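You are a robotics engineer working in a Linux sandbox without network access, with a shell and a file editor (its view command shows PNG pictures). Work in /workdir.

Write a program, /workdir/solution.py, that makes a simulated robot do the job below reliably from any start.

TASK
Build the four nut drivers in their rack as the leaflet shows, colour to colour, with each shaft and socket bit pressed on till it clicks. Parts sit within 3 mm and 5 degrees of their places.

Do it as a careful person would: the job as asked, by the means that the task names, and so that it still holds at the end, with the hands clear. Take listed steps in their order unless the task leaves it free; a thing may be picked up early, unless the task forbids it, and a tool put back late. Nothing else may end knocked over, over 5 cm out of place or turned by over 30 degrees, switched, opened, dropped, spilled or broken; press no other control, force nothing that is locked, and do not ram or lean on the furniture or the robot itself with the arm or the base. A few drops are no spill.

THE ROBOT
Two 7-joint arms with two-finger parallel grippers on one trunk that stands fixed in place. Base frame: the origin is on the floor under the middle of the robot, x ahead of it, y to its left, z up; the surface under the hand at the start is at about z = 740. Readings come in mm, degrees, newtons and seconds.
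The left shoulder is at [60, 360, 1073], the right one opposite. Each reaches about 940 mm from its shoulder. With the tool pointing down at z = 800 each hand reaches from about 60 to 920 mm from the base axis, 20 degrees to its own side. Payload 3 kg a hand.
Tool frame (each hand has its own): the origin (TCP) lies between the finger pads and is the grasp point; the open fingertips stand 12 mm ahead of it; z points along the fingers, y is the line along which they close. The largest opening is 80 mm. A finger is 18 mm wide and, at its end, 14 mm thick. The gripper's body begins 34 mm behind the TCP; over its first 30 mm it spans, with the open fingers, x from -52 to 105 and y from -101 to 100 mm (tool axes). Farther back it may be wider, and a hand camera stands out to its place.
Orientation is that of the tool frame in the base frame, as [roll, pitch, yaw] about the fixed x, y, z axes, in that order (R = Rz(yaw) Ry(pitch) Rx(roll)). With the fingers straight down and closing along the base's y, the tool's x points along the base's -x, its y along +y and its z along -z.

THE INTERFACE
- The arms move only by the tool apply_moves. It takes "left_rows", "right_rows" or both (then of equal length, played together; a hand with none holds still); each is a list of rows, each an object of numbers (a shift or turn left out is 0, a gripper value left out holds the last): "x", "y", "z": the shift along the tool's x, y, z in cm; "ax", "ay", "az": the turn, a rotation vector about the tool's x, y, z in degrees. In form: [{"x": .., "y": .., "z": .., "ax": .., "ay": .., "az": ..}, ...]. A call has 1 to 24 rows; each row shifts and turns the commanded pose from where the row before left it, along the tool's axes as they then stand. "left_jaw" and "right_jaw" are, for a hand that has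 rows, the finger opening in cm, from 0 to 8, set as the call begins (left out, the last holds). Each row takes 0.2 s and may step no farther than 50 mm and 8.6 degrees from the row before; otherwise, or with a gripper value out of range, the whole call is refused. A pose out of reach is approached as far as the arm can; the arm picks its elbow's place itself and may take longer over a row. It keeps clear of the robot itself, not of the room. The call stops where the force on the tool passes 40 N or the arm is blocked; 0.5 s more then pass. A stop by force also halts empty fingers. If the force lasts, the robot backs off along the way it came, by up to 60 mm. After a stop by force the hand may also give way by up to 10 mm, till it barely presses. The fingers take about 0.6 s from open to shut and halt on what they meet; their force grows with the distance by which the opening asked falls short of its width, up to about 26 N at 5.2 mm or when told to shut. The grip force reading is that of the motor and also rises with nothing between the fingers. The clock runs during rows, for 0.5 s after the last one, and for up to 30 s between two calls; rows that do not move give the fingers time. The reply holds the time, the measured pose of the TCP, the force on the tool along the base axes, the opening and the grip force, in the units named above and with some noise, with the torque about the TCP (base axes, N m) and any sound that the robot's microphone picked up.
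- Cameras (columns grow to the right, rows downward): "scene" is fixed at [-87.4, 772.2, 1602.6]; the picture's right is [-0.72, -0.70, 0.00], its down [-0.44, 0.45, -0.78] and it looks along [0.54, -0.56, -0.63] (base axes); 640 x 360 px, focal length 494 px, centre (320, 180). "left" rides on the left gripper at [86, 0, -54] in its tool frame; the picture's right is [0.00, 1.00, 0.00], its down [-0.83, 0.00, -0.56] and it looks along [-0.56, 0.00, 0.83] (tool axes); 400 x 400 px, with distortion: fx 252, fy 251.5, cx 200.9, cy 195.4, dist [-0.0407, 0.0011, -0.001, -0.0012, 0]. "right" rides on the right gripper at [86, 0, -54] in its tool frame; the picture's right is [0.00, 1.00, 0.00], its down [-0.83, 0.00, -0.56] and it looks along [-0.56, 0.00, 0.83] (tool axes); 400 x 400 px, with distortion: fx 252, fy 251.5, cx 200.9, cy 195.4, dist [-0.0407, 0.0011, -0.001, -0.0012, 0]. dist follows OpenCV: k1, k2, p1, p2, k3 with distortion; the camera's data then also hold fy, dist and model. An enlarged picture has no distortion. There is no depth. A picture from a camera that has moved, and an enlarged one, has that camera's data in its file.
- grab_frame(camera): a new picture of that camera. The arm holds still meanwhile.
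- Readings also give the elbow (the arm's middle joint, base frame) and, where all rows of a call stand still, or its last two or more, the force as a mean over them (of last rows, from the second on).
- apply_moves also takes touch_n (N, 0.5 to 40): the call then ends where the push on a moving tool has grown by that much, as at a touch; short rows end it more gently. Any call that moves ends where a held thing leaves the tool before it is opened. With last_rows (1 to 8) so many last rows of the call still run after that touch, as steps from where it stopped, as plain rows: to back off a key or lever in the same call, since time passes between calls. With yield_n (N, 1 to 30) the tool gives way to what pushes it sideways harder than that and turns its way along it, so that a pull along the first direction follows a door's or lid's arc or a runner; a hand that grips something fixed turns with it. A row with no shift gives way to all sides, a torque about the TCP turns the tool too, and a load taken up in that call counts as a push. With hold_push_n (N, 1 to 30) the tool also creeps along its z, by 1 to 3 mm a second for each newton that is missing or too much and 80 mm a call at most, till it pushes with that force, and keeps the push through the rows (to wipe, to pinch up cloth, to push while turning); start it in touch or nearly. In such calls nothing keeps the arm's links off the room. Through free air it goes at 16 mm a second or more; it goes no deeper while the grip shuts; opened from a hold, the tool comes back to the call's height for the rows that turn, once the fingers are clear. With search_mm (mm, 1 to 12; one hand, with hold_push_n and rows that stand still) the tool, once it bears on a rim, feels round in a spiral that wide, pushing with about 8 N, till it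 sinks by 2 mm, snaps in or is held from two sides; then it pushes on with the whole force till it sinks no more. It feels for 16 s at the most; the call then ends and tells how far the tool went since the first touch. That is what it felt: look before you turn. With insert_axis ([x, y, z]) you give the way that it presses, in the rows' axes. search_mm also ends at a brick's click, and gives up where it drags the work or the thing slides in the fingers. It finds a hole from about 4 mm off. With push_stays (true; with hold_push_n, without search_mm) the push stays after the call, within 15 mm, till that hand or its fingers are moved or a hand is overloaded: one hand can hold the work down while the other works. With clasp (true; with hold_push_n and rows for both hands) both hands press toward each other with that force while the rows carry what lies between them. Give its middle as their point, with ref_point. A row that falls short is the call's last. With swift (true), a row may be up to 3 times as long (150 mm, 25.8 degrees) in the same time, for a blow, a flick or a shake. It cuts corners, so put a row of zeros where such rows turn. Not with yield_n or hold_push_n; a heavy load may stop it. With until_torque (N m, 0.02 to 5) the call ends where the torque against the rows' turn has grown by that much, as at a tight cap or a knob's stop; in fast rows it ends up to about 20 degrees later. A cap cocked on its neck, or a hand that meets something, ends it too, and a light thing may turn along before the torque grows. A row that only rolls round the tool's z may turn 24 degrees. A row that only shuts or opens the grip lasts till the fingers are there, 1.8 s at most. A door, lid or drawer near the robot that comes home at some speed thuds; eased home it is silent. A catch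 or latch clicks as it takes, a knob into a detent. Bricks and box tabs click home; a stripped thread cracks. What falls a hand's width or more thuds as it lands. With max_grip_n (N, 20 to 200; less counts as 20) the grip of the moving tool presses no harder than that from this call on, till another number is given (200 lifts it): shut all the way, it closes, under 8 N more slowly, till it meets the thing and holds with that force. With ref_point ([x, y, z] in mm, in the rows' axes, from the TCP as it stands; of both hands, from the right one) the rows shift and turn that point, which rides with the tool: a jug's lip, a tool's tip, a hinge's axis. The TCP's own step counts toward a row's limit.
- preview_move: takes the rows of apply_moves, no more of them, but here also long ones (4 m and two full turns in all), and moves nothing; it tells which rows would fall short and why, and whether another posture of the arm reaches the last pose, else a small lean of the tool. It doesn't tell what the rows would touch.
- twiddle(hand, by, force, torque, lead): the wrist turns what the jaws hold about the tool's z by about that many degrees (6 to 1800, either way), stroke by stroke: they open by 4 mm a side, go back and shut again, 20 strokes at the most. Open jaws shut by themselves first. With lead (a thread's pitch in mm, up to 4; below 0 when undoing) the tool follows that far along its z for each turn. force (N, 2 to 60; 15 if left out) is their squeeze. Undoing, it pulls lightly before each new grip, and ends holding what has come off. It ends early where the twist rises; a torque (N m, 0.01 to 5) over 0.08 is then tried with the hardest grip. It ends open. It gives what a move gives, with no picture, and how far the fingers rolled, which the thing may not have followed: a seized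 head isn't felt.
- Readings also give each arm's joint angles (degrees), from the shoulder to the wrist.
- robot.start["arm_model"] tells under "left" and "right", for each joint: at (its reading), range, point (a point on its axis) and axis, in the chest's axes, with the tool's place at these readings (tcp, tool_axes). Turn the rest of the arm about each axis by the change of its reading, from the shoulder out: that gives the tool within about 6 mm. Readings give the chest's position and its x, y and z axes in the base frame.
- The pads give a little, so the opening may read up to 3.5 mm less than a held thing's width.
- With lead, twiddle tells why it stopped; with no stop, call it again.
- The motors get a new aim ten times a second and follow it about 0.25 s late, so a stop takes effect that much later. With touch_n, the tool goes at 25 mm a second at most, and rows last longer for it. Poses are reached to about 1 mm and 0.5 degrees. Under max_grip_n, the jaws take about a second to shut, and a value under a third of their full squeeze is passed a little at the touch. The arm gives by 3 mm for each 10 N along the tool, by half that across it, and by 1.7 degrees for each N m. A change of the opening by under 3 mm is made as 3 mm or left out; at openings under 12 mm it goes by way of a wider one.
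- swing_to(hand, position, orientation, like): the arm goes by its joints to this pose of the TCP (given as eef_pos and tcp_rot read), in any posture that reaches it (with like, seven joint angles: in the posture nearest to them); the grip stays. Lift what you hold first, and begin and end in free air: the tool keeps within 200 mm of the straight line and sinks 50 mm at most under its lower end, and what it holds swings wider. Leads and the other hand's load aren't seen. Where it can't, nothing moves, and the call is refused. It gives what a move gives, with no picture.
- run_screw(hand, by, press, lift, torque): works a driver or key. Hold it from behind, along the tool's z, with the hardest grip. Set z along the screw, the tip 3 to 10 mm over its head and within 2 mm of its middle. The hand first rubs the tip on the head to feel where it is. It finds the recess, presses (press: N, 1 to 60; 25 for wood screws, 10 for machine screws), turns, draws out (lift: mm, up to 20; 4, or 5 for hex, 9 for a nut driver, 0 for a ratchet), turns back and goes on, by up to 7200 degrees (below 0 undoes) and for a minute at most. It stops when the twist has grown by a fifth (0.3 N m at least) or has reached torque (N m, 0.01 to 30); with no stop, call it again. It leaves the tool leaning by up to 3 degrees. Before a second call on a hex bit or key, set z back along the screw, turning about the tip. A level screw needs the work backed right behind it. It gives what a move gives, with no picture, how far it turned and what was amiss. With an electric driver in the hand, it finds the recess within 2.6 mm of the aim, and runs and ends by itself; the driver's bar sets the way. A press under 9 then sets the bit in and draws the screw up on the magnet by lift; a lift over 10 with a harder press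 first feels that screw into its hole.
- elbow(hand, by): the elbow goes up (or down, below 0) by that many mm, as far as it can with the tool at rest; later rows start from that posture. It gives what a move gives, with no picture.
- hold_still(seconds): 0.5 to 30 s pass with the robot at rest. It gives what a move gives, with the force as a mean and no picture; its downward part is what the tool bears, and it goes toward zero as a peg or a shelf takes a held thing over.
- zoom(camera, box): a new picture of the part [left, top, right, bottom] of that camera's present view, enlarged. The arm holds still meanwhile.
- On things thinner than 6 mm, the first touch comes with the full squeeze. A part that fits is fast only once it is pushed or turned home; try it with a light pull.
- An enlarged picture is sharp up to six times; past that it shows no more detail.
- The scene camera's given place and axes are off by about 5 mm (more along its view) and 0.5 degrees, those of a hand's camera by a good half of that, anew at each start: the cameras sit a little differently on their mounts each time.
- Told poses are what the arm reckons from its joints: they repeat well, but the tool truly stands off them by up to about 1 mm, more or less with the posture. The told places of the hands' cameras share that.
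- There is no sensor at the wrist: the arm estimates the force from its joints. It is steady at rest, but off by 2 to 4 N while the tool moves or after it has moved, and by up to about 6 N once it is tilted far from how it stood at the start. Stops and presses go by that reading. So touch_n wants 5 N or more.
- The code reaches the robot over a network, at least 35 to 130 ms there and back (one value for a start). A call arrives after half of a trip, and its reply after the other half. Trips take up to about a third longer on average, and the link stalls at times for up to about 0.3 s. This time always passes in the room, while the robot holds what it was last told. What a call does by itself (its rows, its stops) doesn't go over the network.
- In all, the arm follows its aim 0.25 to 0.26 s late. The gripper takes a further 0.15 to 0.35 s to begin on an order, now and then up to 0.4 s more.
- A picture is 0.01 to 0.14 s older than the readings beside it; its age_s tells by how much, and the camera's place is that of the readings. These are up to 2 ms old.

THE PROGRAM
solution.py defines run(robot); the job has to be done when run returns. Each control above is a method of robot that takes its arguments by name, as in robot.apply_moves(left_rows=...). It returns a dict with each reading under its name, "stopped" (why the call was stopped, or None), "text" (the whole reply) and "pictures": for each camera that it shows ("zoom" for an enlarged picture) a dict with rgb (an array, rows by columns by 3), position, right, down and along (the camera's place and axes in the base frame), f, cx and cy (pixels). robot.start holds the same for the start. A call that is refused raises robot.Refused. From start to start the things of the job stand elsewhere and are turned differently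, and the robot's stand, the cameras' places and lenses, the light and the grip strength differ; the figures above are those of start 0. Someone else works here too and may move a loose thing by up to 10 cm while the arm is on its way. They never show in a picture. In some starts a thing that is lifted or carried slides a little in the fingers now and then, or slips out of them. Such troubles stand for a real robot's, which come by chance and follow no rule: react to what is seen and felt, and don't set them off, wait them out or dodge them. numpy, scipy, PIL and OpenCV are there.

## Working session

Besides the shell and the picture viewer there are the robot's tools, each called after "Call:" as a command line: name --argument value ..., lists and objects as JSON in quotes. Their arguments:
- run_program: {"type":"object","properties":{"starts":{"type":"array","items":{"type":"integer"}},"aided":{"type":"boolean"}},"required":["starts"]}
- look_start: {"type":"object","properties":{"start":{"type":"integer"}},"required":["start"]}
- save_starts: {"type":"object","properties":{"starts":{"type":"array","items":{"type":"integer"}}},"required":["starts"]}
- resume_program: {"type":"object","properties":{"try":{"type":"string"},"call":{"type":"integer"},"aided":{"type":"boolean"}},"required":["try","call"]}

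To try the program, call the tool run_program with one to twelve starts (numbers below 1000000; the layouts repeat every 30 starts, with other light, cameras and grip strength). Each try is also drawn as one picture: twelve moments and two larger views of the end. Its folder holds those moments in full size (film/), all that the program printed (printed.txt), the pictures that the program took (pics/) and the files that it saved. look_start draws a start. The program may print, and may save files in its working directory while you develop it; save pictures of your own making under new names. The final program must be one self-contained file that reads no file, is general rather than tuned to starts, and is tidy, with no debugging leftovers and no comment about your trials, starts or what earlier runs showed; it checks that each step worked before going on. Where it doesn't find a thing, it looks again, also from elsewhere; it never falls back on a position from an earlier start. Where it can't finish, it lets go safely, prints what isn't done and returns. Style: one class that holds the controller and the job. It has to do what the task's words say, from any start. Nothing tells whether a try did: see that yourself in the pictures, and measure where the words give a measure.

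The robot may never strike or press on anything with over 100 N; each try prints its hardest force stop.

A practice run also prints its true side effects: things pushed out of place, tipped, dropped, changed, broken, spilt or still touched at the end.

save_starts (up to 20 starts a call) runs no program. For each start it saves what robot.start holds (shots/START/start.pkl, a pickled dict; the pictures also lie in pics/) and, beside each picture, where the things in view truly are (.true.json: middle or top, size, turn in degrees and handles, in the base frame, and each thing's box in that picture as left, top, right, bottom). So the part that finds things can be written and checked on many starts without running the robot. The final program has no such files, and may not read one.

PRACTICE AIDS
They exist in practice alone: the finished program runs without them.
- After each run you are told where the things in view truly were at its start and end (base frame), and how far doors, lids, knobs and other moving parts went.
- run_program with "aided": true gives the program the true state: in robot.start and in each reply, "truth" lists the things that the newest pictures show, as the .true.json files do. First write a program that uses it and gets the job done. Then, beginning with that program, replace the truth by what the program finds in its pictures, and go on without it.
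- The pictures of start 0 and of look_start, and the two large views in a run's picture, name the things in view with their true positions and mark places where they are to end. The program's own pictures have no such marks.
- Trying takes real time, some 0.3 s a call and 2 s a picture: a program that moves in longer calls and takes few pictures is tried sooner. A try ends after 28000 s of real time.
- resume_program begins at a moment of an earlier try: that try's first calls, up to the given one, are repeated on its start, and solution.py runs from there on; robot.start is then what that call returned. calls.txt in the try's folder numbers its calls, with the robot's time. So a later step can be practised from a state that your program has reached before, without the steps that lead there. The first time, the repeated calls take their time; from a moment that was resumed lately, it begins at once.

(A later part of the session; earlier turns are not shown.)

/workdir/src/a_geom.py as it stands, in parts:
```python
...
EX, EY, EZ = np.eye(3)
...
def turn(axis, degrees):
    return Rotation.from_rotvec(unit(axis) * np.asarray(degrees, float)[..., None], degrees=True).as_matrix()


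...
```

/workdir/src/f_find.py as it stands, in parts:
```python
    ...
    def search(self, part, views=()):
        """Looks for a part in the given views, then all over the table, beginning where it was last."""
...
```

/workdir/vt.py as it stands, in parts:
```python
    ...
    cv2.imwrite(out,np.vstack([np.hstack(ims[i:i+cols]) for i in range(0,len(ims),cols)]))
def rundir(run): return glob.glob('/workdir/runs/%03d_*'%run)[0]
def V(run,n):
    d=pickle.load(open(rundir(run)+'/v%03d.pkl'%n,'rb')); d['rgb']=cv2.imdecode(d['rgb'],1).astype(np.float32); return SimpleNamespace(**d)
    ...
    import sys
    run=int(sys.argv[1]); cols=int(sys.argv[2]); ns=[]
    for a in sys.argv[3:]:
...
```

Call:
run_program --starts '[1,5,11,26]' --aided true

```text
start 1: the program ran to its end; ended at 138 s after 56 calls; force stops 0; side effects: none; picture: runs/019_start1/film.png
truly, at the start (base frame, mm): red driver handle middle [630.0, -245.0, 762.0], turned -90.0 degrees; yellow driver handle middle [630.0, 240.0, 762.0], turned -90.0 degrees; green driver handle middle [630.0, -180.0, 762.0], turned -90.0 degrees; blue driver handle middle [630.0, 305.0, 762.0], turned -90.0 degrees; red driver shaft middle [520.0, 190.0, 800.0], turned -90.0 degrees; red socket bit middle [556.0, 118.0, 755.0], turned -76.0 degrees; yellow driver shaft middle [520.0, 90.0, 800.0], turned -90.0 degrees; yellow socket bit middle [567.0, -50.0, 756.0], turned 138.0 degrees; green driver shaft middle [520.0, 240.0, 800.0], turned -90.0 degrees; green socket bit middle [466.0, 243.0, 748.0], turned 105.0 degrees; blue driver shaft middle [520.0, 140.0, 800.0], turned -90.0 degrees; blue socket bit middle [705.0, -175.0, 758.0], turned -51.0 degrees; driver rack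 middle [645.0, 30.0, 772.0], turned -90.0 degrees; driver board middle [600.0, 30.0, 762.0], turned -90.0 degrees; nut driver leaflet middle [884.0, 83.0, 873.0], turned -95.0 degrees
truly, at the end (base frame, mm): red driver handle middle [630.0, -245.0, 762.0], turned -90.0 degrees; yellow driver handle middle [630.0, 240.0, 762.0], turned -90.0 degrees; green driver handle middle [630.0, -180.0, 762.0], turned -90.0 degrees; red driver shaft middle [520.0, 190.0, 800.0], turned -90.0 degrees; red socket bit middle [556.0, 118.0, 755.0], turned -76.0 degrees; yellow driver shaft middle [520.0, 90.0, 800.0], turned -90.0 degrees; yellow socket bit middle [567.0, -50.0, 756.0], turned 138.0 degrees; green driver shaft middle [520.0, 240.0, 800.0], turned -90.0 degrees; green socket bit middle [466.0, 243.0, 748.0], turned 105.0 degrees; blue driver shaft middle [520.0, 140.0, 800.0], turned -90.0 degrees; blue socket bit middle [705.0, -175.0, 758.0], turned -51.0 degrees; driver rack middle [645.0, 30.0, 772.0], turned -90.0 degrees; driver board middle [600.0, 30.0, 762.0], turned -90.0 degrees; nut driver leaflet middle [884.0, 83.0, 873.0], turned -95.0 degrees; yellow t-shirt middle [873.0, -420.0, 772.0], its own corners (two of the hem, then the upper outer ends) [[794.0, -425.0, 741.0], [866.0, -416.0, 741.0], [922.0, -519.0, 741.0], [818.0, -343.0, 741.0]], the middle of its top edge [957.0, -443.0, 745.0], 20% lying open
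.  ] 
#31 v13 t68 refit: <red handle unseen [ 629.77 -242.14  761.97] ax [ 1. -0. -0.] m [0.69]> ([ 583. -244.  762.] [-90. -90. -90.])  TRUE [630.0, -245.0, 762.0] tilt 90 err [-0.23  2.86 -0.03]
#31 v13 t68 refit: <green handle unseen [ 628.74 -177.76  761.98] ax [1. 0. 0.] m [0.7]> ([ 583. -179.  762.] [-90. -90. -90.])  TRUE [630.0, -180.0, 762.0] tilt 90 err [-1.26  2.24 -0.02]
#35 v15 t78 rack: ([644.77  28.43 749.  ] [ 0.   0.  -0.2]) [0.79] 
#35 v15 t78 leaflet: ([788.8   84.45 740.  ] [ 0.  0. -5.]) 2.12 
#35 v15 t78 strays: <red bit unseen None ax None m []> [[0.44 [557.36 118.74 757.  ]]] 
#40 v17 t94 identify: <red bit  [557.13 119.64 753.83] ax [-0.09  1.    0.03] m [0.94, 0.81]> [[b 0.35] [b 0.38] [b 0.81] [b 0.87]] -0.81  TRUE [556.0, 118.0, 755.0] tilt 90 err [ 0.99  3.13 -1.13]
#40 v17 t94 found: <red bit loose [557.01 119.29 755.1 ] ax [ 0.09 -1.    0.  ] m []>  TRUE [556.0, 118.0, 755.0] tilt 90 err [ 1.15 -0.2   0.1 ]
#40 v17 t94 strays: <yellow bit unseen None ax None m []> [[0.26 [568.9  -52.51 757.  ]]] 
#46 v19 t112 identify: <yellow bit  [568.06 -47.91 753.67] ax [ 0.8  -0.61 -0.01] m [0.95, 0.86]> [[s 0.42] [b 0.84] [b 0.91] [b 0.91]] -0.80  TRUE [567.0, -50.0, 756.0] tilt 90 err [ 2.25  1.18 -2.34]
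#46 v19 t112 found: <yellow bit loose [567.42 -48.09 755.85] ax [-0.8  0.6  0. ] m []>  TRUE [567.0, -50.0, 756.0] tilt 90 err [-0.78  2.82 -0.15]
#46 v19 t112 strays: <green bit unseen None ax None m []> [[1.25 [475.31 229.96 757.  ]]] 
#52 v21 t129 identify: <green bit  [466.49 240.43 746.95] ax [-0.62 -0.78 -0.03] m [0.94, 0.9]> [[b 0.51] [b 0.55] [b 0.86] [b 0.92]] -0.88  TRUE [466.0, 243.0, 748.0] tilt 90 err [-0.44 -3.74 -1.1 ]
#52 v21 t129 found: <green bit loose [466.27 240.46 747.65] ax [0.63 0.78 0.  ] m []>  TRUE [466.0, 243.0, 748.0] tilt 90 err [ 1.21 -1.37 -0.35]
#52 v21 t129 strays: <blue bit unseen None ax None m []> [[0.10 [ 708.82 -182.52  757.  ]]] 
#56 v23 t138 identify: <blue bit  [ 703.8  -170.82  758.16] ax [ 0.61 -0.79 -0.01] m [0.89, 0.78]> [[b 0.26] [s 0.29] [s 0.41] [b 0.84]] 0.59  TRUE [705.0, -175.0, 758.0] tilt 90 err [-0.28  2.99  0.14]
#56 v23 t138 found: <blue bit loose [ 703.92 -170.93  758.1 ] ax [ 0.61 -0.79 -0.  ] m []>  TRUE [705.0, -175.0, 758.0] tilt 90 err [-0.16  2.89  0.1 ]
#56 v23 t138 board: ([599.8   30.42 749.  ] [ 0.   0.  -0.1]) [ -0.2    0.42 -13.  ] 
#56 v23 t138 rack: ([644.77  28.43 749.  ] [ 0.   0.  -0.2]) [ -0.23  -1.57 -23.  ] 
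#56 v23 t138 leaf: [884.00 83.00 873.00] -95.00 16

start 5: the program ran to its end; ended at 126 s after 54 calls; force stops 0; side effects: none; picture: runs/019_start5/film.png
truly, at the start (base frame, mm): red driver handle middle [580.0, -395.0, 762.0], turned -90.0 degrees; yellow driver handle middle [580.0, 90.0, 762.0], turned -90.0 degrees; green driver handle middle [580.0, -330.0, 762.0], turned -90.0 degrees; blue driver handle middle [580.0, 155.0, 762.0], turned -90.0 degrees; red driver shaft middle [470.0, 40.0, 800.0], turned -90.0 degrees; red socket bit middle [394.0, -172.0, 746.0], turned -147.0 degrees; yellow driver shaft middle [470.0, -60.0, 800.0], turned -90.0 degrees; yellow socket bit middle [495.0, -447.0, 751.0], turned -90.0 degrees; green driver shaft middle [470.0, 90.0, 800.0], turned -90.0 degrees; green socket bit middle [436.0, -194.0, 757.0], turned 92.0 degrees; blue driver shaft middle [470.0, -10.0, 800.0], turned -90.0 degrees; blue socket bit middle [447.0, -350.0, 758.0], turned 23.0 degrees; driver board middle [550.0, -120.0, 762.0], turned -90.0 degrees; driver rack middle [595.0, -120.0, 772.0], turned -90.0 degrees
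truly, at the end (base frame, mm): red driver handle middle [580.0, -395.0, 762.0], turned -90.0 degrees; yellow driver handle middle [580.0, 90.0, 762.0], turned -90.0 degrees; green driver handle middle [580.0, -330.0, 762.0], turned -90.0 degrees; blue driver handle middle [580.0, 155.0, 762.0], turned -90.0 degrees; red driver shaft middle [470.0, 40.0, 800.0], turned -90.0 degrees; red socket bit middle [394.0, -172.0, 746.0], turned -147.0 degrees; yellow driver shaft middle [470.0, -60.0, 800.0], turned -90.0 degrees; yellow socket bit middle [495.0, -447.0, 751.0], turned -90.0 degrees; green driver shaft middle [470.0, 90.0, 800.0], turned -90.0 degrees; green socket bit middle [436.0, -194.0, 757.0], turned 92.0 degrees; blue driver shaft middle [470.0, -10.0, 800.0], turned -90.0 degrees; blue socket bit middle [447.0, -350.0, 758.0], turned 23.0 degrees; driver rack middle [595.0, -120.0, 772.0], turned -90.0 degrees; driver board middle [550.0, -120.0, 762.0], turned -90.0 degrees; yellow t-shirt middle [823.0, -570.0, 772.0], its own corners (two of the hem, then the upper outer ends) [[744.0, -575.0, 741.0], [816.0, -566.0, 741.0], [872.0, -669.0, 741.0], [769.0, -493.0, 741.0]], the middle of its top edge [907.0, -593.0, 745.0], 20% lying open
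1.97] ax [1. 0. 0.] m [0.71]> ([ 535.5 -329.   762. ] [-90. -90. -90.])  TRUE [580.0, -330.0, 762.0] tilt 90 err [-1.56  0.6  -0.03]
#34 v15 t70 rack: ([ 593.32 -119.26  748.99] [0.  0.  0.3]) [0.78] 
#34 v15 t70 leaflet: ([761.44 -36.42 740.  ] [ 0.  0. 19.]) 2.48 
#34 v15 t70 strays: <red bit unseen None ax None m []> [[0.87 [ 402.23 -170.39  757.  ]]] 
#38 v17 t78 identify: <red bit  [ 394.42 -170.8   746.55] ax [-0.85 -0.53  0.04] m [0.87, 0.89]> [[s 0.42] [s 0.43] [b 0.88] [b 0.88]] 0.80  TRUE [394.0, -172.0, 746.0] tilt 90 err [-0.85  0.4   0.6 ]
#38 v17 t78 found: <red bit loose [ 394.61 -170.82  746.1 ] ax [-0.84 -0.54  0.  ] m []>  TRUE [394.0, -172.0, 746.0] tilt 90 err [-0.65  0.37  0.1 ]
#38 v17 t78 strays: <yellow bit unseen None ax None m []> [] 
#38 v17 t78 strays: <yellow bit unseen None ax None m []> [[0.52 [ 826.94 -486.03  757.  ]] [1.47 [ 796.49 -486.72  757.  ]] [0.68 [ 751.41 -477.75  757.  ]] [0.37 [ 494.3  -449.53  757.  ]]] 
#44 v19 t96 identify: <yellow bit  [ 493.74 -448.01  749.01] ax [0.03 0.93 0.36] m [0.91, 0.86]> [[b 0.54] [s 0.63] [b 0.86] [b 0.89]] 0.88  TRUE [495.0, -447.0, 751.0] tilt 67 err [-1.22  0.38 -1.45]
#44 v19 t96 found: <yellow bit loose [ 493.76 -447.92  748.79] ax [0.03 0.93 0.36] m []>  TRUE [495.0, -447.0, 751.0] tilt 67 err [-1.2   0.48 -1.67]
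#44 v19 t96 strays: <green bit unseen None ax None m []> [[0.08 [ 432.4  -193.13  757.  ]]] 
#49 v21 t112 identify: <green bit  [ 431.89 -192.26  757.78] ax [-0.97  0.24  0.04] m [0.46, 0.85]> [[b 0.35] [s 0.45] [b 0.58] [b 0.65]] -0.68  TRUE [436.0, -194.0, 757.0] tilt 90 err [-5.57  2.1   0.84]
#49 v21 t112 found: <green bit loose [ 433.21 -192.58  756.65] ax [ 0.97 -0.24 -0.  ] m []>  TRUE [436.0, -194.0, 757.0] tilt 90 err [-1.33  1.05 -0.35]
#49 v21 t112 strays: <blue bit unseen None ax None m []> [] 
#49 v21 t112 strays: <blue bit unseen None ax None m []> [[0.14 [ 444.74 -348.68  757.  ]]] 
#54 v23 t126 identify: <blue bit  [ 444.34 -348.58  756.78] ax [ 0.76 -0.65 -0.02] m [0.96, 0.88]> [[s 0.29] [s 0.30] [b 0.35] [b 0.92]] 0.74  TRUE [447.0, -350.0, 758.0] tilt 90 err [-1.52  0.44 -1.25]
#54 v23 t126 found: <blue bit loose [ 444.59 -348.94  758.1 ] ax [ 0.76 -0.65 -0.  ] m []>  TRUE [447.0, -350.0, 758.0] tilt 90 err [-1.28  0.08  0.1 ]
#54 v23 t126 board: ([ 549.94 -119.42  749.  ] [ 0.   0.  -0.3]) [ -0.06   0.58 -13.  ] 
#54 v23 t126 rack: ([ 593.32 -119.26  748.99] [0.  0.  0.3]) [ -1.68   0.74 -23.01] 
#54 v23 t126 leaf: [850.00 -6.00 873.00] -71.00 9

start 11: the program ran to its end; ended at 151 s after 64 calls; force stops 0; side effects: none; picture: runs/019_start11/film.png
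truly, at the start (base frame, mm): red driver handle middle [480.0, -345.0, 762.0], turned -90.0 degrees; yellow driver handle middle [480.0, 140.0, 762.0], turned -90.0 degrees; green driver handle middle [480.0, -280.0, 762.0], turned -90.0 degrees; blue driver handle middle [480.0, 205.0, 762.0], turned -90.0 degrees; red driver shaft middle [370.0, 90.0, 800.0], turned -90.0 degrees; red socket bit middle [567.0, -120.0, 755.0], turned 33.0 degrees; yellow driver shaft middle [370.0, -10.0, 800.0], turned -90.0 degrees; yellow socket bit middle [340.0, 38.0, 756.0], turned -155.0 degrees; green driver shaft middle [370.0, 140.0, 800.0], turned -90.0 degrees; green socket bit middle [362.0, -74.0, 757.0], turned -25.0 degrees; blue driver shaft middle [370.0, 40.0, 800.0], turned -90.0 degrees; blue socket bit middle [404.0, 88.0, 758.0], turned 6.0 degrees; driver rack middle [495.0, -70.0, 772.0], turned -90.0 degrees; nut driver leaflet middle [726.0, 35.0, 873.0], turned -96.0 degrees; yellow t-shirt middle [723.0, -521.0, 772.0], its own corners (two of the hem, then the upper outer ends) [[644.0, -525.0, 741.0], [716.0, -517.0, 741.0], [772.0, -619.0, 741.0], [668.0, -444.0, 741.0]], the middle of its top edge [807.0, -543.0, 745.0], 20% lying open; driver board middle [450.0, -70.0, 762.0], turned -90.0 degrees
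truly, at the end (base frame, mm): red driver handle middle [480.0, -345.0, 762.0], turned -90.0 degrees; yellow driver handle middle [480.0, 140.0, 762.0], turned -90.0 degrees; green driver handle middle [480.0, -280.0, 762.0], turned -90.0 degrees; blue driver handle middle [480.0, 205.0, 762.0], turned -90.0 degrees; red driver shaft middle [370.0, 90.0, 800.0], turned -90.0 degrees; red socket bit middle [567.0, -120.0, 755.0], turned 33.0 degrees; yellow driver shaft middle [370.0, -10.0, 800.0], turned -90.0 degrees; yellow socket bit middle [340.0, 38.0, 756.0], turned -155.0 degrees; green driver shaft middle [370.0, 140.0, 800.0], turned -90.0 degrees; green socket bit middle [362.0, -74.0, 757.0], turned -25.0 degrees; blue driver shaft middle [370.0, 40.0, 800.0], turned -90.0 degrees; blue socket bit middle [404.0, 88.0, 758.0], turned 6.0 degrees; driver board middle [450.0, -70.0, 762.0], turned -90.0 degrees; driver rack middle [495.0, -70.0, 772.0], turned -90.0 degrees; nut driver leaflet middle [726.0, 35.0, 873.0], turned -96.0 degrees
ilt 90 err [ 0.04  1.98 -0.04]
#33 v15 t64 rack: ([494.39 -67.72 748.99] [0.  0.  0.1]) [0.89] 
#33 v15 t64 leaflet: ([629.2   41.53 740.  ] [ 0.   0.  -5.5]) 2.23 
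#33 v15 t64 strays: <red bit unseen None ax None m []> [[0.38 [ 565.67 -118.58  757.  ]]] 
#39 v17 t81 identify: <red bit  [ 564.4  -119.41  754.1 ] ax [-0.63 -0.77  0.02] m [0.94, 0.96]> [[b 0.40] [b 0.46] [b 0.69] [b 0.95]] -0.39  TRUE [567.0, -120.0, 755.0] tilt 90 err [-3.55 -0.57 -0.87]
#39 v17 t81 found: <red bit loose [ 564.53 -119.58  755.1 ] ax [ 0.63  0.77 -0.  ] m []>  TRUE [567.0, -120.0, 755.0] tilt 90 err [-1.52  1.58  0.1 ]
#39 v17 t81 strays: <yellow bit unseen None ax None m []> [] 
#39 v17 t81 strays: <yellow bit unseen None ax None m []> [[0.88 [ 645.21 -426.94  757.  ]]] 
#45 v19 t98 identify: <yellow shaft  [ 652.99 -432.85  744.54] ax [-0.3  -0.95 -0.11] m [0.39, 0.27]> [[s 0.27] [b 0.30] [b 0.32] [s 0.33]] 0.84  TRUE [370.0, -10.0, 800.0] tilt 0 err [ 282.69 -423.8   -55.57]
#45 v19 t98 strays: <yellow bit unseen None ax None m []> [[0.26 [338.66  37.07 757.  ]]] 
#50 v21 t110 identify: <yellow bit  [341.67  38.5  755.97] ax [ 0.94  0.33 -0.01] m [0.95, 0.89]> [[s 0.52] [b 0.90] [b 0.91] [b 0.92]] -0.84  TRUE [340.0, 38.0, 756.0] tilt 90 err [ 3.09  1.   -0.04]
#50 v21 t110 found: <yellow bit loose [341.74  38.58 755.85] ax [-0.95 -0.33 -0.  ] m []>  TRUE [340.0, 38.0, 756.0] tilt 90 err [ 0.32  0.09 -0.15]
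#50 v21 t110 strays: <green bit unseen None ax None m []> [[0.06 [362.5 -71.2 757. ]]] 
#57 v23 t129 identify: <green bit  [362.47 -71.38 755.93] ax [ 0.36  0.93 -0.  ] m [0.96, 0.84]> [[s 0.30] [b 0.31] [b 0.57] [b 0.90]] -0.17  TRUE [362.0, -74.0, 757.0] tilt 90 err [ 1.02  4.02 -1.07]
#57 v23 t129 found: <green bit loose [362.32 -71.43 756.65] ax [-0.36 -0.93 -0.  ] m []>  TRUE [362.0, -74.0, 757.0] tilt 90 err [-0.22  1.17 -0.35]
#57 v23 t129 strays: <blue bit unseen None ax None m []> [[0.16 [403.02  89.93 757.  ]]] 
#64 v25 t150 identify: <blue bit  [402.89  87.86 757.55] ax [-0.95 -0.32  0.  ] m [0.92, 0.92]> [[s 0.48] [b 0.50] [b 0.50] [b 0.92]] -0.89  TRUE [404.0, 88.0, 758.0] tilt 90 err [-2.53 -0.63 -0.45]
#64 v25 t150 found: <blue bit loose [402.97  87.76 758.1 ] ax [0.95 0.32 0.  ] m []>  TRUE [404.0, 88.0, 758.0] tilt 90 err [0.39 0.24 0.1 ]
#64 v25 t150 board: ([449.7  -69.49 749.  ] [0.  0.  0.1]) [ -0.3    0.51 -13.  ] 
#64 v25 t150 rack: ([494.39 -67.72 748.99] [0.  0.  0.1]) [ -0.61   2.28 -23.01] 
#64 v25 t150 leaf: [726.00 35.00 873.00] -96.00 11

start 26: the program crashed; ended at 172 s after 73 calls; force stops 0; side effects: none; picture: runs/019_start26/film.png
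truly, at the start (base frame, mm): red driver handle middle [580.0, -245.0, 762.0], turned -90.0 degrees; yellow driver handle middle [580.0, 240.0, 762.0], turned -90.0 degrees; green driver handle middle [580.0, -180.0, 762.0], turned -90.0 degrees; blue driver handle middle [580.0, 305.0, 762.0], turned -90.0 degrees; red driver shaft middle [470.0, 190.0, 800.0], turned -90.0 degrees; red socket bit middle [395.0, -77.0, 746.0], turned -19.0 degrees; yellow driver shaft middle [470.0, 90.0, 800.0], turned -90.0 degrees; yellow socket bit middle [412.0, 84.0, 747.0], turned -68.0 degrees; green driver shaft middle [470.0, 240.0, 800.0], turned -90.0 degrees; green socket bit middle [411.0, 157.0, 752.0], turned -179.0 degrees; blue driver shaft middle [470.0, 140.0, 800.0], turned -90.0 degrees; blue socket bit middle [498.0, -295.0, 749.0], turned 2.0 degrees; driver rack middle [595.0, 30.0, 772.0], turned -90.0 degrees; driver board middle [550.0, 30.0, 762.0], turned -90.0 degrees; nut driver leaflet middle [801.0, 65.0, 873.0], turned -89.0 degrees
truly, at the end (base frame, mm): red driver handle middle [580.0, -245.0, 762.0], turned -90.0 degrees; yellow driver handle middle [580.0, 240.0, 762.0], turned -90.0 degrees; green driver handle middle [580.0, -180.0, 762.0], turned -90.0 degrees; blue driver handle middle [580.0, 305.0, 762.0], turned -90.0 degrees; red driver shaft middle [470.0, 190.0, 800.0], turned -90.0 degrees; red socket bit middle [395.0, -77.0, 746.0], turned -19.0 degrees; yellow driver shaft middle [470.0, 90.0, 800.0], turned -90.0 degrees; yellow socket bit middle [412.0, 84.0, 747.0], turned -68.0 degrees; green driver shaft middle [470.0, 240.0, 800.0], turned -90.0 degrees; green socket bit middle [411.0, 157.0, 752.0], turned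 -179.0 degrees; blue driver shaft middle [470.0, 140.0, 800.0], turned -90.0 degrees; blue socket bit middle [498.0, -295.0, 749.0], turned 2.0 degrees; yellow t-shirt middle [823.0, -421.0, 772.0], its own corners (two of the hem, then the upper outer ends) [[744.0, -425.0, 741.0], [816.0, -417.0, 741.0], [872.0, -519.0, 741.0], [768.0, -344.0, 741.0]], the middle of its top edge [907.0, -443.0, 745.0], 20% lying open; driver rack middle [595.0, 30.0, 772.0], turned -90.0 degrees; driver board middle [550.0, 30.0, 762.0], turned -90.0 degrees; nut driver leaflet middle [801.0, 65.0, 873.0], turned -89.0 degrees
strays: <red bit unseen None ax None m []> [] 
#34 v15 t73 strays: <red bit unseen None ax None m []> [] 
#34 v15 t73 strays: <red bit unseen None ax None m []> [[0.32 [395.88 -80.81 757.  ]]] 
#40 v17 t89 identify: <red bit  [392.06 -77.85 745.67] ax [-0.95  0.33  0.02] m [0.98, 0.93]> [[s 0.36] [s 0.42] [b 0.95] [b 0.95]] -0.85  TRUE [395.0, -77.0, 746.0] tilt 90 err [-4.36 -0.36 -0.3 ]
#40 v17 t89 found: <red bit loose [392.04 -77.81 746.1 ] ax [ 0.94 -0.33 -0.  ] m []>  TRUE [395.0, -77.0, 746.0] tilt 90 err [-1.54 -1.3   0.1 ]
#40 v17 t89 strays: <yellow bit unseen None ax None m []> [[0.21 [416.04  85.43 757.  ]]] 
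#46 v19 t106 identify: <yellow bit  [410.34  86.04 748.16] ax [ 0.38 -0.92  0.01] m [0.94, 0.92]> [[b 0.46] [b 0.47] [b 0.93] [b 0.93]] 0.75  TRUE [412.0, 84.0, 747.0] tilt 90 err [-1.09  0.66  1.18]
#46 v19 t106 found: <yellow bit loose [410.48  86.43 746.85] ax [ 0.38 -0.92  0.  ] m []>  TRUE [412.0, 84.0, 747.0] tilt 90 err [-0.94  1.04 -0.15]
#46 v19 t106 strays: <green bit unseen None ax None m []> [] 
#46 v19 t106 strays: <green bit unseen None ax None m []> [] 
#46 v19 t106 strays: <green bit unseen None ax None m []> [] 
#46 v19 t106 strays: <green bit unseen None ax None m []> [[1.11 [414.47 144.11 757.  ]]] 
#48 v20 t111 strays: <green bit unseen None ax None m []> [] 
#52 v21 t123 strays: <green bit unseen None ax None m []> [] 
#55 v22 t133 strays: <green bit unseen None ax None m []> [[0.97 [408.17 143.36 757.  ]]] 
#58 v23 t142 strays: <green bit unseen None ax None m []> [] 
#60 v24 t144 strays: <green bit unseen None ax None m []> [] 
#63 v25 t154 strays: <green bit unseen None ax None m []> [] 
#65 v26 t158 strays: <green bit unseen None ax None m []> [] 
#67 v27 t162 strays: <green bit unseen None ax None m []> [[1.13 [409.89 165.49 757.  ]]] 
#71 v29 t168 strays: <green bit unseen None ax None m []> [] 
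#73 v30 t172 strays: <green bit unseen None ax None m []> [] 
Traceback (most recent call last):
  File "solution.py", line 1086, in run
    d.survey()
    ~~~~~~~~^^
  File "solution.py", line 931, in survey
    self.search(part, views[::-1])
    ~~~~~~~~~~~^^^^^^^^^^^^^^^^^^^
  File "solution.py", line 980, in search
    raise Setback('it is nowhere to be seen')
<run_path>.Setback: it is nowhere to be seen
```

```bash
cd /workdir; grep -h -A1 -E "calibrate|refit" runs/019_start{1,5,11,26}/printed.txt | grep -E "calibrate|refit" | sed -e 's/ax \[[^]]*\]//; s/([^)]*)//; s/TRUE.*err/err/' | cut -c1-260; grep -h "IK diff" runs/019*/printed.txt | cut -c1-260
```

```text
#15 v5 t35 calibrate: left [-1.14  1.75  2.95  0.1   0.1   0.23 -3.3  -1.13 -0.22] 6 [-0.08 -0.17  0.05 -0.19  0.24 -0.06 -0.41 -0.   -0.12  0.58 -0.01  0.17  0.6  -0.01  0.19 -0.43 -0.01 -0.14 -0.38  0.58  0.98  0.25  0.25  0.57 -0.16 -0.06 -0.04] 
#19 v7 t44 refit: <yellow handle unseen [630.24 238.27 761.96]  m [0.75]>   err [ 0.24 -1.73 -0.04]
#19 v7 t44 refit: <blue handle unseen [630.46 303.04 761.98]  m [0.69]>   err [ 0.46 -1.96 -0.02]
#28 v11 t63 calibrate: right [-1.   -1.4   1.21  0.22  0.28  0.02 -4.22 -0.54 -0.02] 6 [ 0.08  0.05  0.09 -0.08  0.03 -0.1  -0.84  0.02 -0.25  0.88 -0.01  0.26  0.88  0.03  0.29 -0.84 -0.02 -0.27 -0.33 -0.47  0.4   0.55  0.71  0.04 -0.21 -0.03 -0.  ] 
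#31 v13 t68 refit: <red handle unseen [ 629.77 -242.14  761.97]  m [0.69]>   err [-0.23  2.86 -0.03]
#31 v13 t68 refit: <green handle unseen [ 628.74 -177.76  761.98]  m [0.7]>   err [-1.26  2.24 -0.02]
#14 v5 t31 calibrate: left [-1.69  0.39 -1.75 -0.2   0.25 -0.06 -5.01  0.36  0.68] 5 [ 0.06  0.02  0.06  0.   -0.06 -0.05 -0.07  0.08 -0.01  0.46 -0.01  0.15 -0.53  0.06 -0.18 -0.56  0.13 -0.58 -0.51  0.62 -0.15 -0.25  0.02  0.14] 
#19 v7 t43 refit: <yellow handle unseen [581.15  90.16 761.95]  m [0.75]>   err [ 1.15  0.16 -0.05]
#19 v7 t43 refit: <blue handle unseen [581.01 154.96 761.98]  m [0.73]>   err [ 1.01 -0.04 -0.02]
#27 v11 t60 calibrate: right [-1.36 -1.66  3.51 -0.15  0.28 -0.28 -5.66  0.53  0.67] 6 [ 0.24  0.28  0.09  0.09 -0.22 -0.07 -0.62 -0.01 -0.18  0.41  0.03  0.12  0.55  0.    0.18 -0.76  0.01 -0.26 -0.45 -0.55  1.17 -0.38  0.71 -0.69 -0.28  0.03  0.13] 
#31 v13 t67 refit: <red handle unseen [ 579.16 -393.96  761.96]  m [0.68]>   err [-0.84  1.04 -0.04]
#31 v13 t67 refit: <green handle unseen [ 578.44 -329.4   761.97]  m [0.71]>   err [-1.56  0.6  -0.03]
#14 v5 t31 calibrate: left [ 0.36  1.47 -2.    0.05  0.22  0.08 -4.34  1.32 -0.2 ] 6 [-0.02 -0.08  0.04 -0.1   0.09 -0.06 -0.52 -0.02 -0.15  0.59  0.05  0.18  0.54 -0.03  0.17 -0.46  0.06 -0.16  0.12  0.49 -0.67  0.13  0.56  0.2  -0.22  0.07 -0.04] 
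#18 v7 t39 refit: <yellow handle unseen [479.03 139.18 761.97]  m [0.75]>   err [-0.97 -0.82 -0.03]
#18 v7 t39 refit: <blue handle unseen [479.23 204.22 761.98]  m [0.73]>   err [-0.77 -0.78 -0.02]
#26 v11 t54 calibrate: right [-0.88  0.06 -3.69  0.02  0.05  0.05 -2.89  1.81 -0.3 ] 4 [-0.03 -0.06  0.01 -0.01  0.01 -0.01  0.03  0.03  0.01  0.03  0.04  0.   -0.29  0.02 -1.23  0.05  0.13  0.13 -0.14  0.09 -0.06] 
#30 v13 t61 refit: <red handle unseen [ 480.51 -343.05  761.92]  m [0.71]>   err [ 0.51  1.95 -0.08]
#30 v13 t61 refit: <green handle unseen [ 480.04 -278.02  761.96]  m [0.74]>   err [ 0.04  1.98 -0.04]
#15 v5 t32 calibrate: left [-3.66 -1.54  3.79  0.21  0.21 -0.02 -4.6   3.38  2.02] 5 [ 0.08  0.06  0.07 -0.03 -0.03 -0.09  0.01  0.04 -0.    0.57  0.04  0.19 -0.57 -0.04 -0.18 -1.22 -0.51  1.26  0.52  0.52 -0.05 -0.23  0.17  0.4 ] 
#19 v7 t40 refit: <yellow handle unseen [579.45 240.43 761.94]  m [0.77]>   err [-0.55  0.43 -0.06]
#19 v7 t40 refit: <blue handle unseen [579.2  305.1  761.98]  m [0.74]>   err [-0.8   0.1  -0.02]
#27 v11 t58 calibrate: right [ 0.71  1.74  0.44 -0.26 -0.05 -0.14 -5.52  2.4   1.94] 6 [ 0.1   0.13  0.04 -0.   -0.03 -0.03 -0.82  0.02 -0.25  0.71 -0.08  0.21  0.7   0.05  0.23 -0.81 -0.11 -0.25  0.24  0.58  0.15 -0.64 -0.12 -0.35 -0.28  0.12  0.39] 
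#30 v13 t64 refit: <red handle unseen [ 577.14 -246.67  761.94]  m [0.69]>   err [-2.86 -1.67 -0.06]
#30 v13 t64 refit: <green handle unseen [ 576.96 -182.22  761.96]  m [0.75]>   err [-3.04 -2.22 -0.04]
#14 v4 t35   travel (IK diff [-22.   3.  25.  -0. -11.   1.   7.], margin 55): left [647.70 94.70 1019.10] [180.00 0.00 -0.20] F [-0.10 -1.20 0.90] w 79.90 J [  -6   23   34  100  -14   62 -147]   
#27 v10 t63   travel (IK diff [-24.   9.  31.  -1. -19.   4.  11.], margin 63): right [648.00 -32.90 1019.30] [-179.90 0.20 -0.10] F [-1.40 0.60 0.70] w 79.90 J [ -11   34   50   91  -28   68 -135]   
#26 v10 t58   travel (IK diff [-24.   3.  27.  -0. -10.   1.   7.], margin 62): right [597.50 -37.10 1019.80] [-179.90 -0.10 -0.20] F [-0.30 1.20 1.70] w 80.00 J [  -2   20   36  105  -13   60 -140]   
#13 v4 t31   travel (IK diff [-21.   3.  25.  -0. -13.   1.   8.], margin 67): left [601.10 -56.70 1018.40] [179.80 0.00 -0.10] F [1.50 1.50 0.20] w 80.00 J [  14   29   29   90  -15   65 -134]   
```

```bash
cd /workdir; python - <<'E'
from vt import *
import re
def VV(d,n):
    x=pickle.load(open(d+'/v%03d.pkl'%n,'rb')); x['rgb']=cv2.imdecode(x['rgb'],1).astype(np.float32); return SimpleNamespace(**x)
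for s,true in ((1,(645,30)),(5,(595,-120)),(11,(495,-70)),(26,(595,30))):
    d='runs/019_start%d'%s
    r=VV(d,5).world['rack']
    for l in open(d+'/printed.txt'):
        if 'calibrate' in l:
            x=np.array(re.search(r'\[(.*?)\]',l).group(1).split(),float); sd=1 if 'left' in l else -1
            R=turn(EZ,x[8])@r[1]
            print(s,sd,(r[0]+(x[6],x[7],0)+R@(0,64*sd,0))[:2]-true-(0,64*sd))
    for n in (7,13,15):
        v=VV(d,n); print('  ',n,v.hand,v.world['now'][v.hand+'_tcp_rot'],v.eye,v.axes[2],np.round(v.world['now'][v.hand+'_joint angles']))
E
```

```text
1 1 [-0.05 -0.13]
1 -1 [-1.24  0.46]
   7 left [-165.9, -33.3, -98.0] [ 530.21  260.09 1068.34] [ 0.21 -0.   -0.98] [-14.  -4.  12. 140.  53.  46.  46.]
   13 right [-165.7, -33.3, -98.2] [ 532.79 -196.26 1070.66] [ 0.21 -0.01 -0.98] [  2.  11.  32. 121. -43.  69. -29.]
   15 left [-165.8, -33.4, -97.9] [ 584.42   30.18 1039.53] [ 0.21 -0.   -0.98] [  1.  16.  25. 125.  52.  25.  66.]
5 1 [ 0.29 -0.14]
5 -1 [0.03 0.03]
   7 left [-165.4, -33.3, -98.0] [ 482.1   113.18 1072.8 ] [ 0.21 -0.   -0.98] [  6.  -8.  15. 146.  64.  33.  56.]
   13 right [-165.6, -33.3, -98.1] [ 484.08 -349.55 1067.86] [ 0.2  -0.   -0.98] [ -2.  -8.  20. 144. -44.  53. -39.]
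   15 right [-165.6, -33.3, -98.2] [ 539.08 -120.25 1038.96] [ 0.2  -0.   -0.98] [ 14.  23.  28. 110. -45.  74. -22.]
11 1 [-0.62 -0.18]
11 -1 [0.27 0.31]
   7 left [-165.6, -33.3, -142.9] [ 404.79  209.38 1074.01] [ 0.14 -0.15 -0.98] [ -2.  -8.   8. 143.  38.  66.  25.]
   13 right [-166.0, -33.3, -112.7] [ 387.57 -279.15 1074.29] [ 0.19 -0.05 -0.98] [ 11. -13.  20. 147. -30.  66. -25.]
   15 right [-165.7, -33.1, -98.0] [ 435.02  -67.01 1043.8 ] [ 0.21  0.   -0.98] [ 22.  16.  29. 118. -38.  75. -15.]
26 1 [-0.12  0.27]
26 -1 [-1.09 -0.71]
   7 left [-165.6, -33.3, -113.0] [ 484.04  276.7  1066.84] [ 0.2  -0.06 -0.98] [-16.  -6.  11. 142.  46.  56.  36.]
   13 right [-165.4, -33.5, -97.8] [ 481.   -203.35 1071.58] [ 0.21 -0.   -0.98] [ 10.   3.  25. 130. -40.  66. -28.]
   15 left [-165.6, -33.4, -97.8] [ 540.28   29.11 1036.74] [ 0.21 -0.   -0.98] [  0.  10.  29. 132.  60.  23.  62.]
```

```bash
cd /workdir; python - <<'E'
s=open('vt.py').read()
s=s.replace("def rundir(run): return glob.glob('/workdir/runs/%03d_*'%run)[0]","def rundir(run):\n    r,_,st=str(run).partition('.'); return glob.glob('/workdir/runs/%03d_start%s'%(int(r),st or '*'))[0]").replace("run=int(sys.argv[1])","run=sys.argv[1]")
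open('vt.py','w').write(s)
E
python vt.py 19.26 4 6 20 22 23 27 28 29 30
```

```text
(no output)
```

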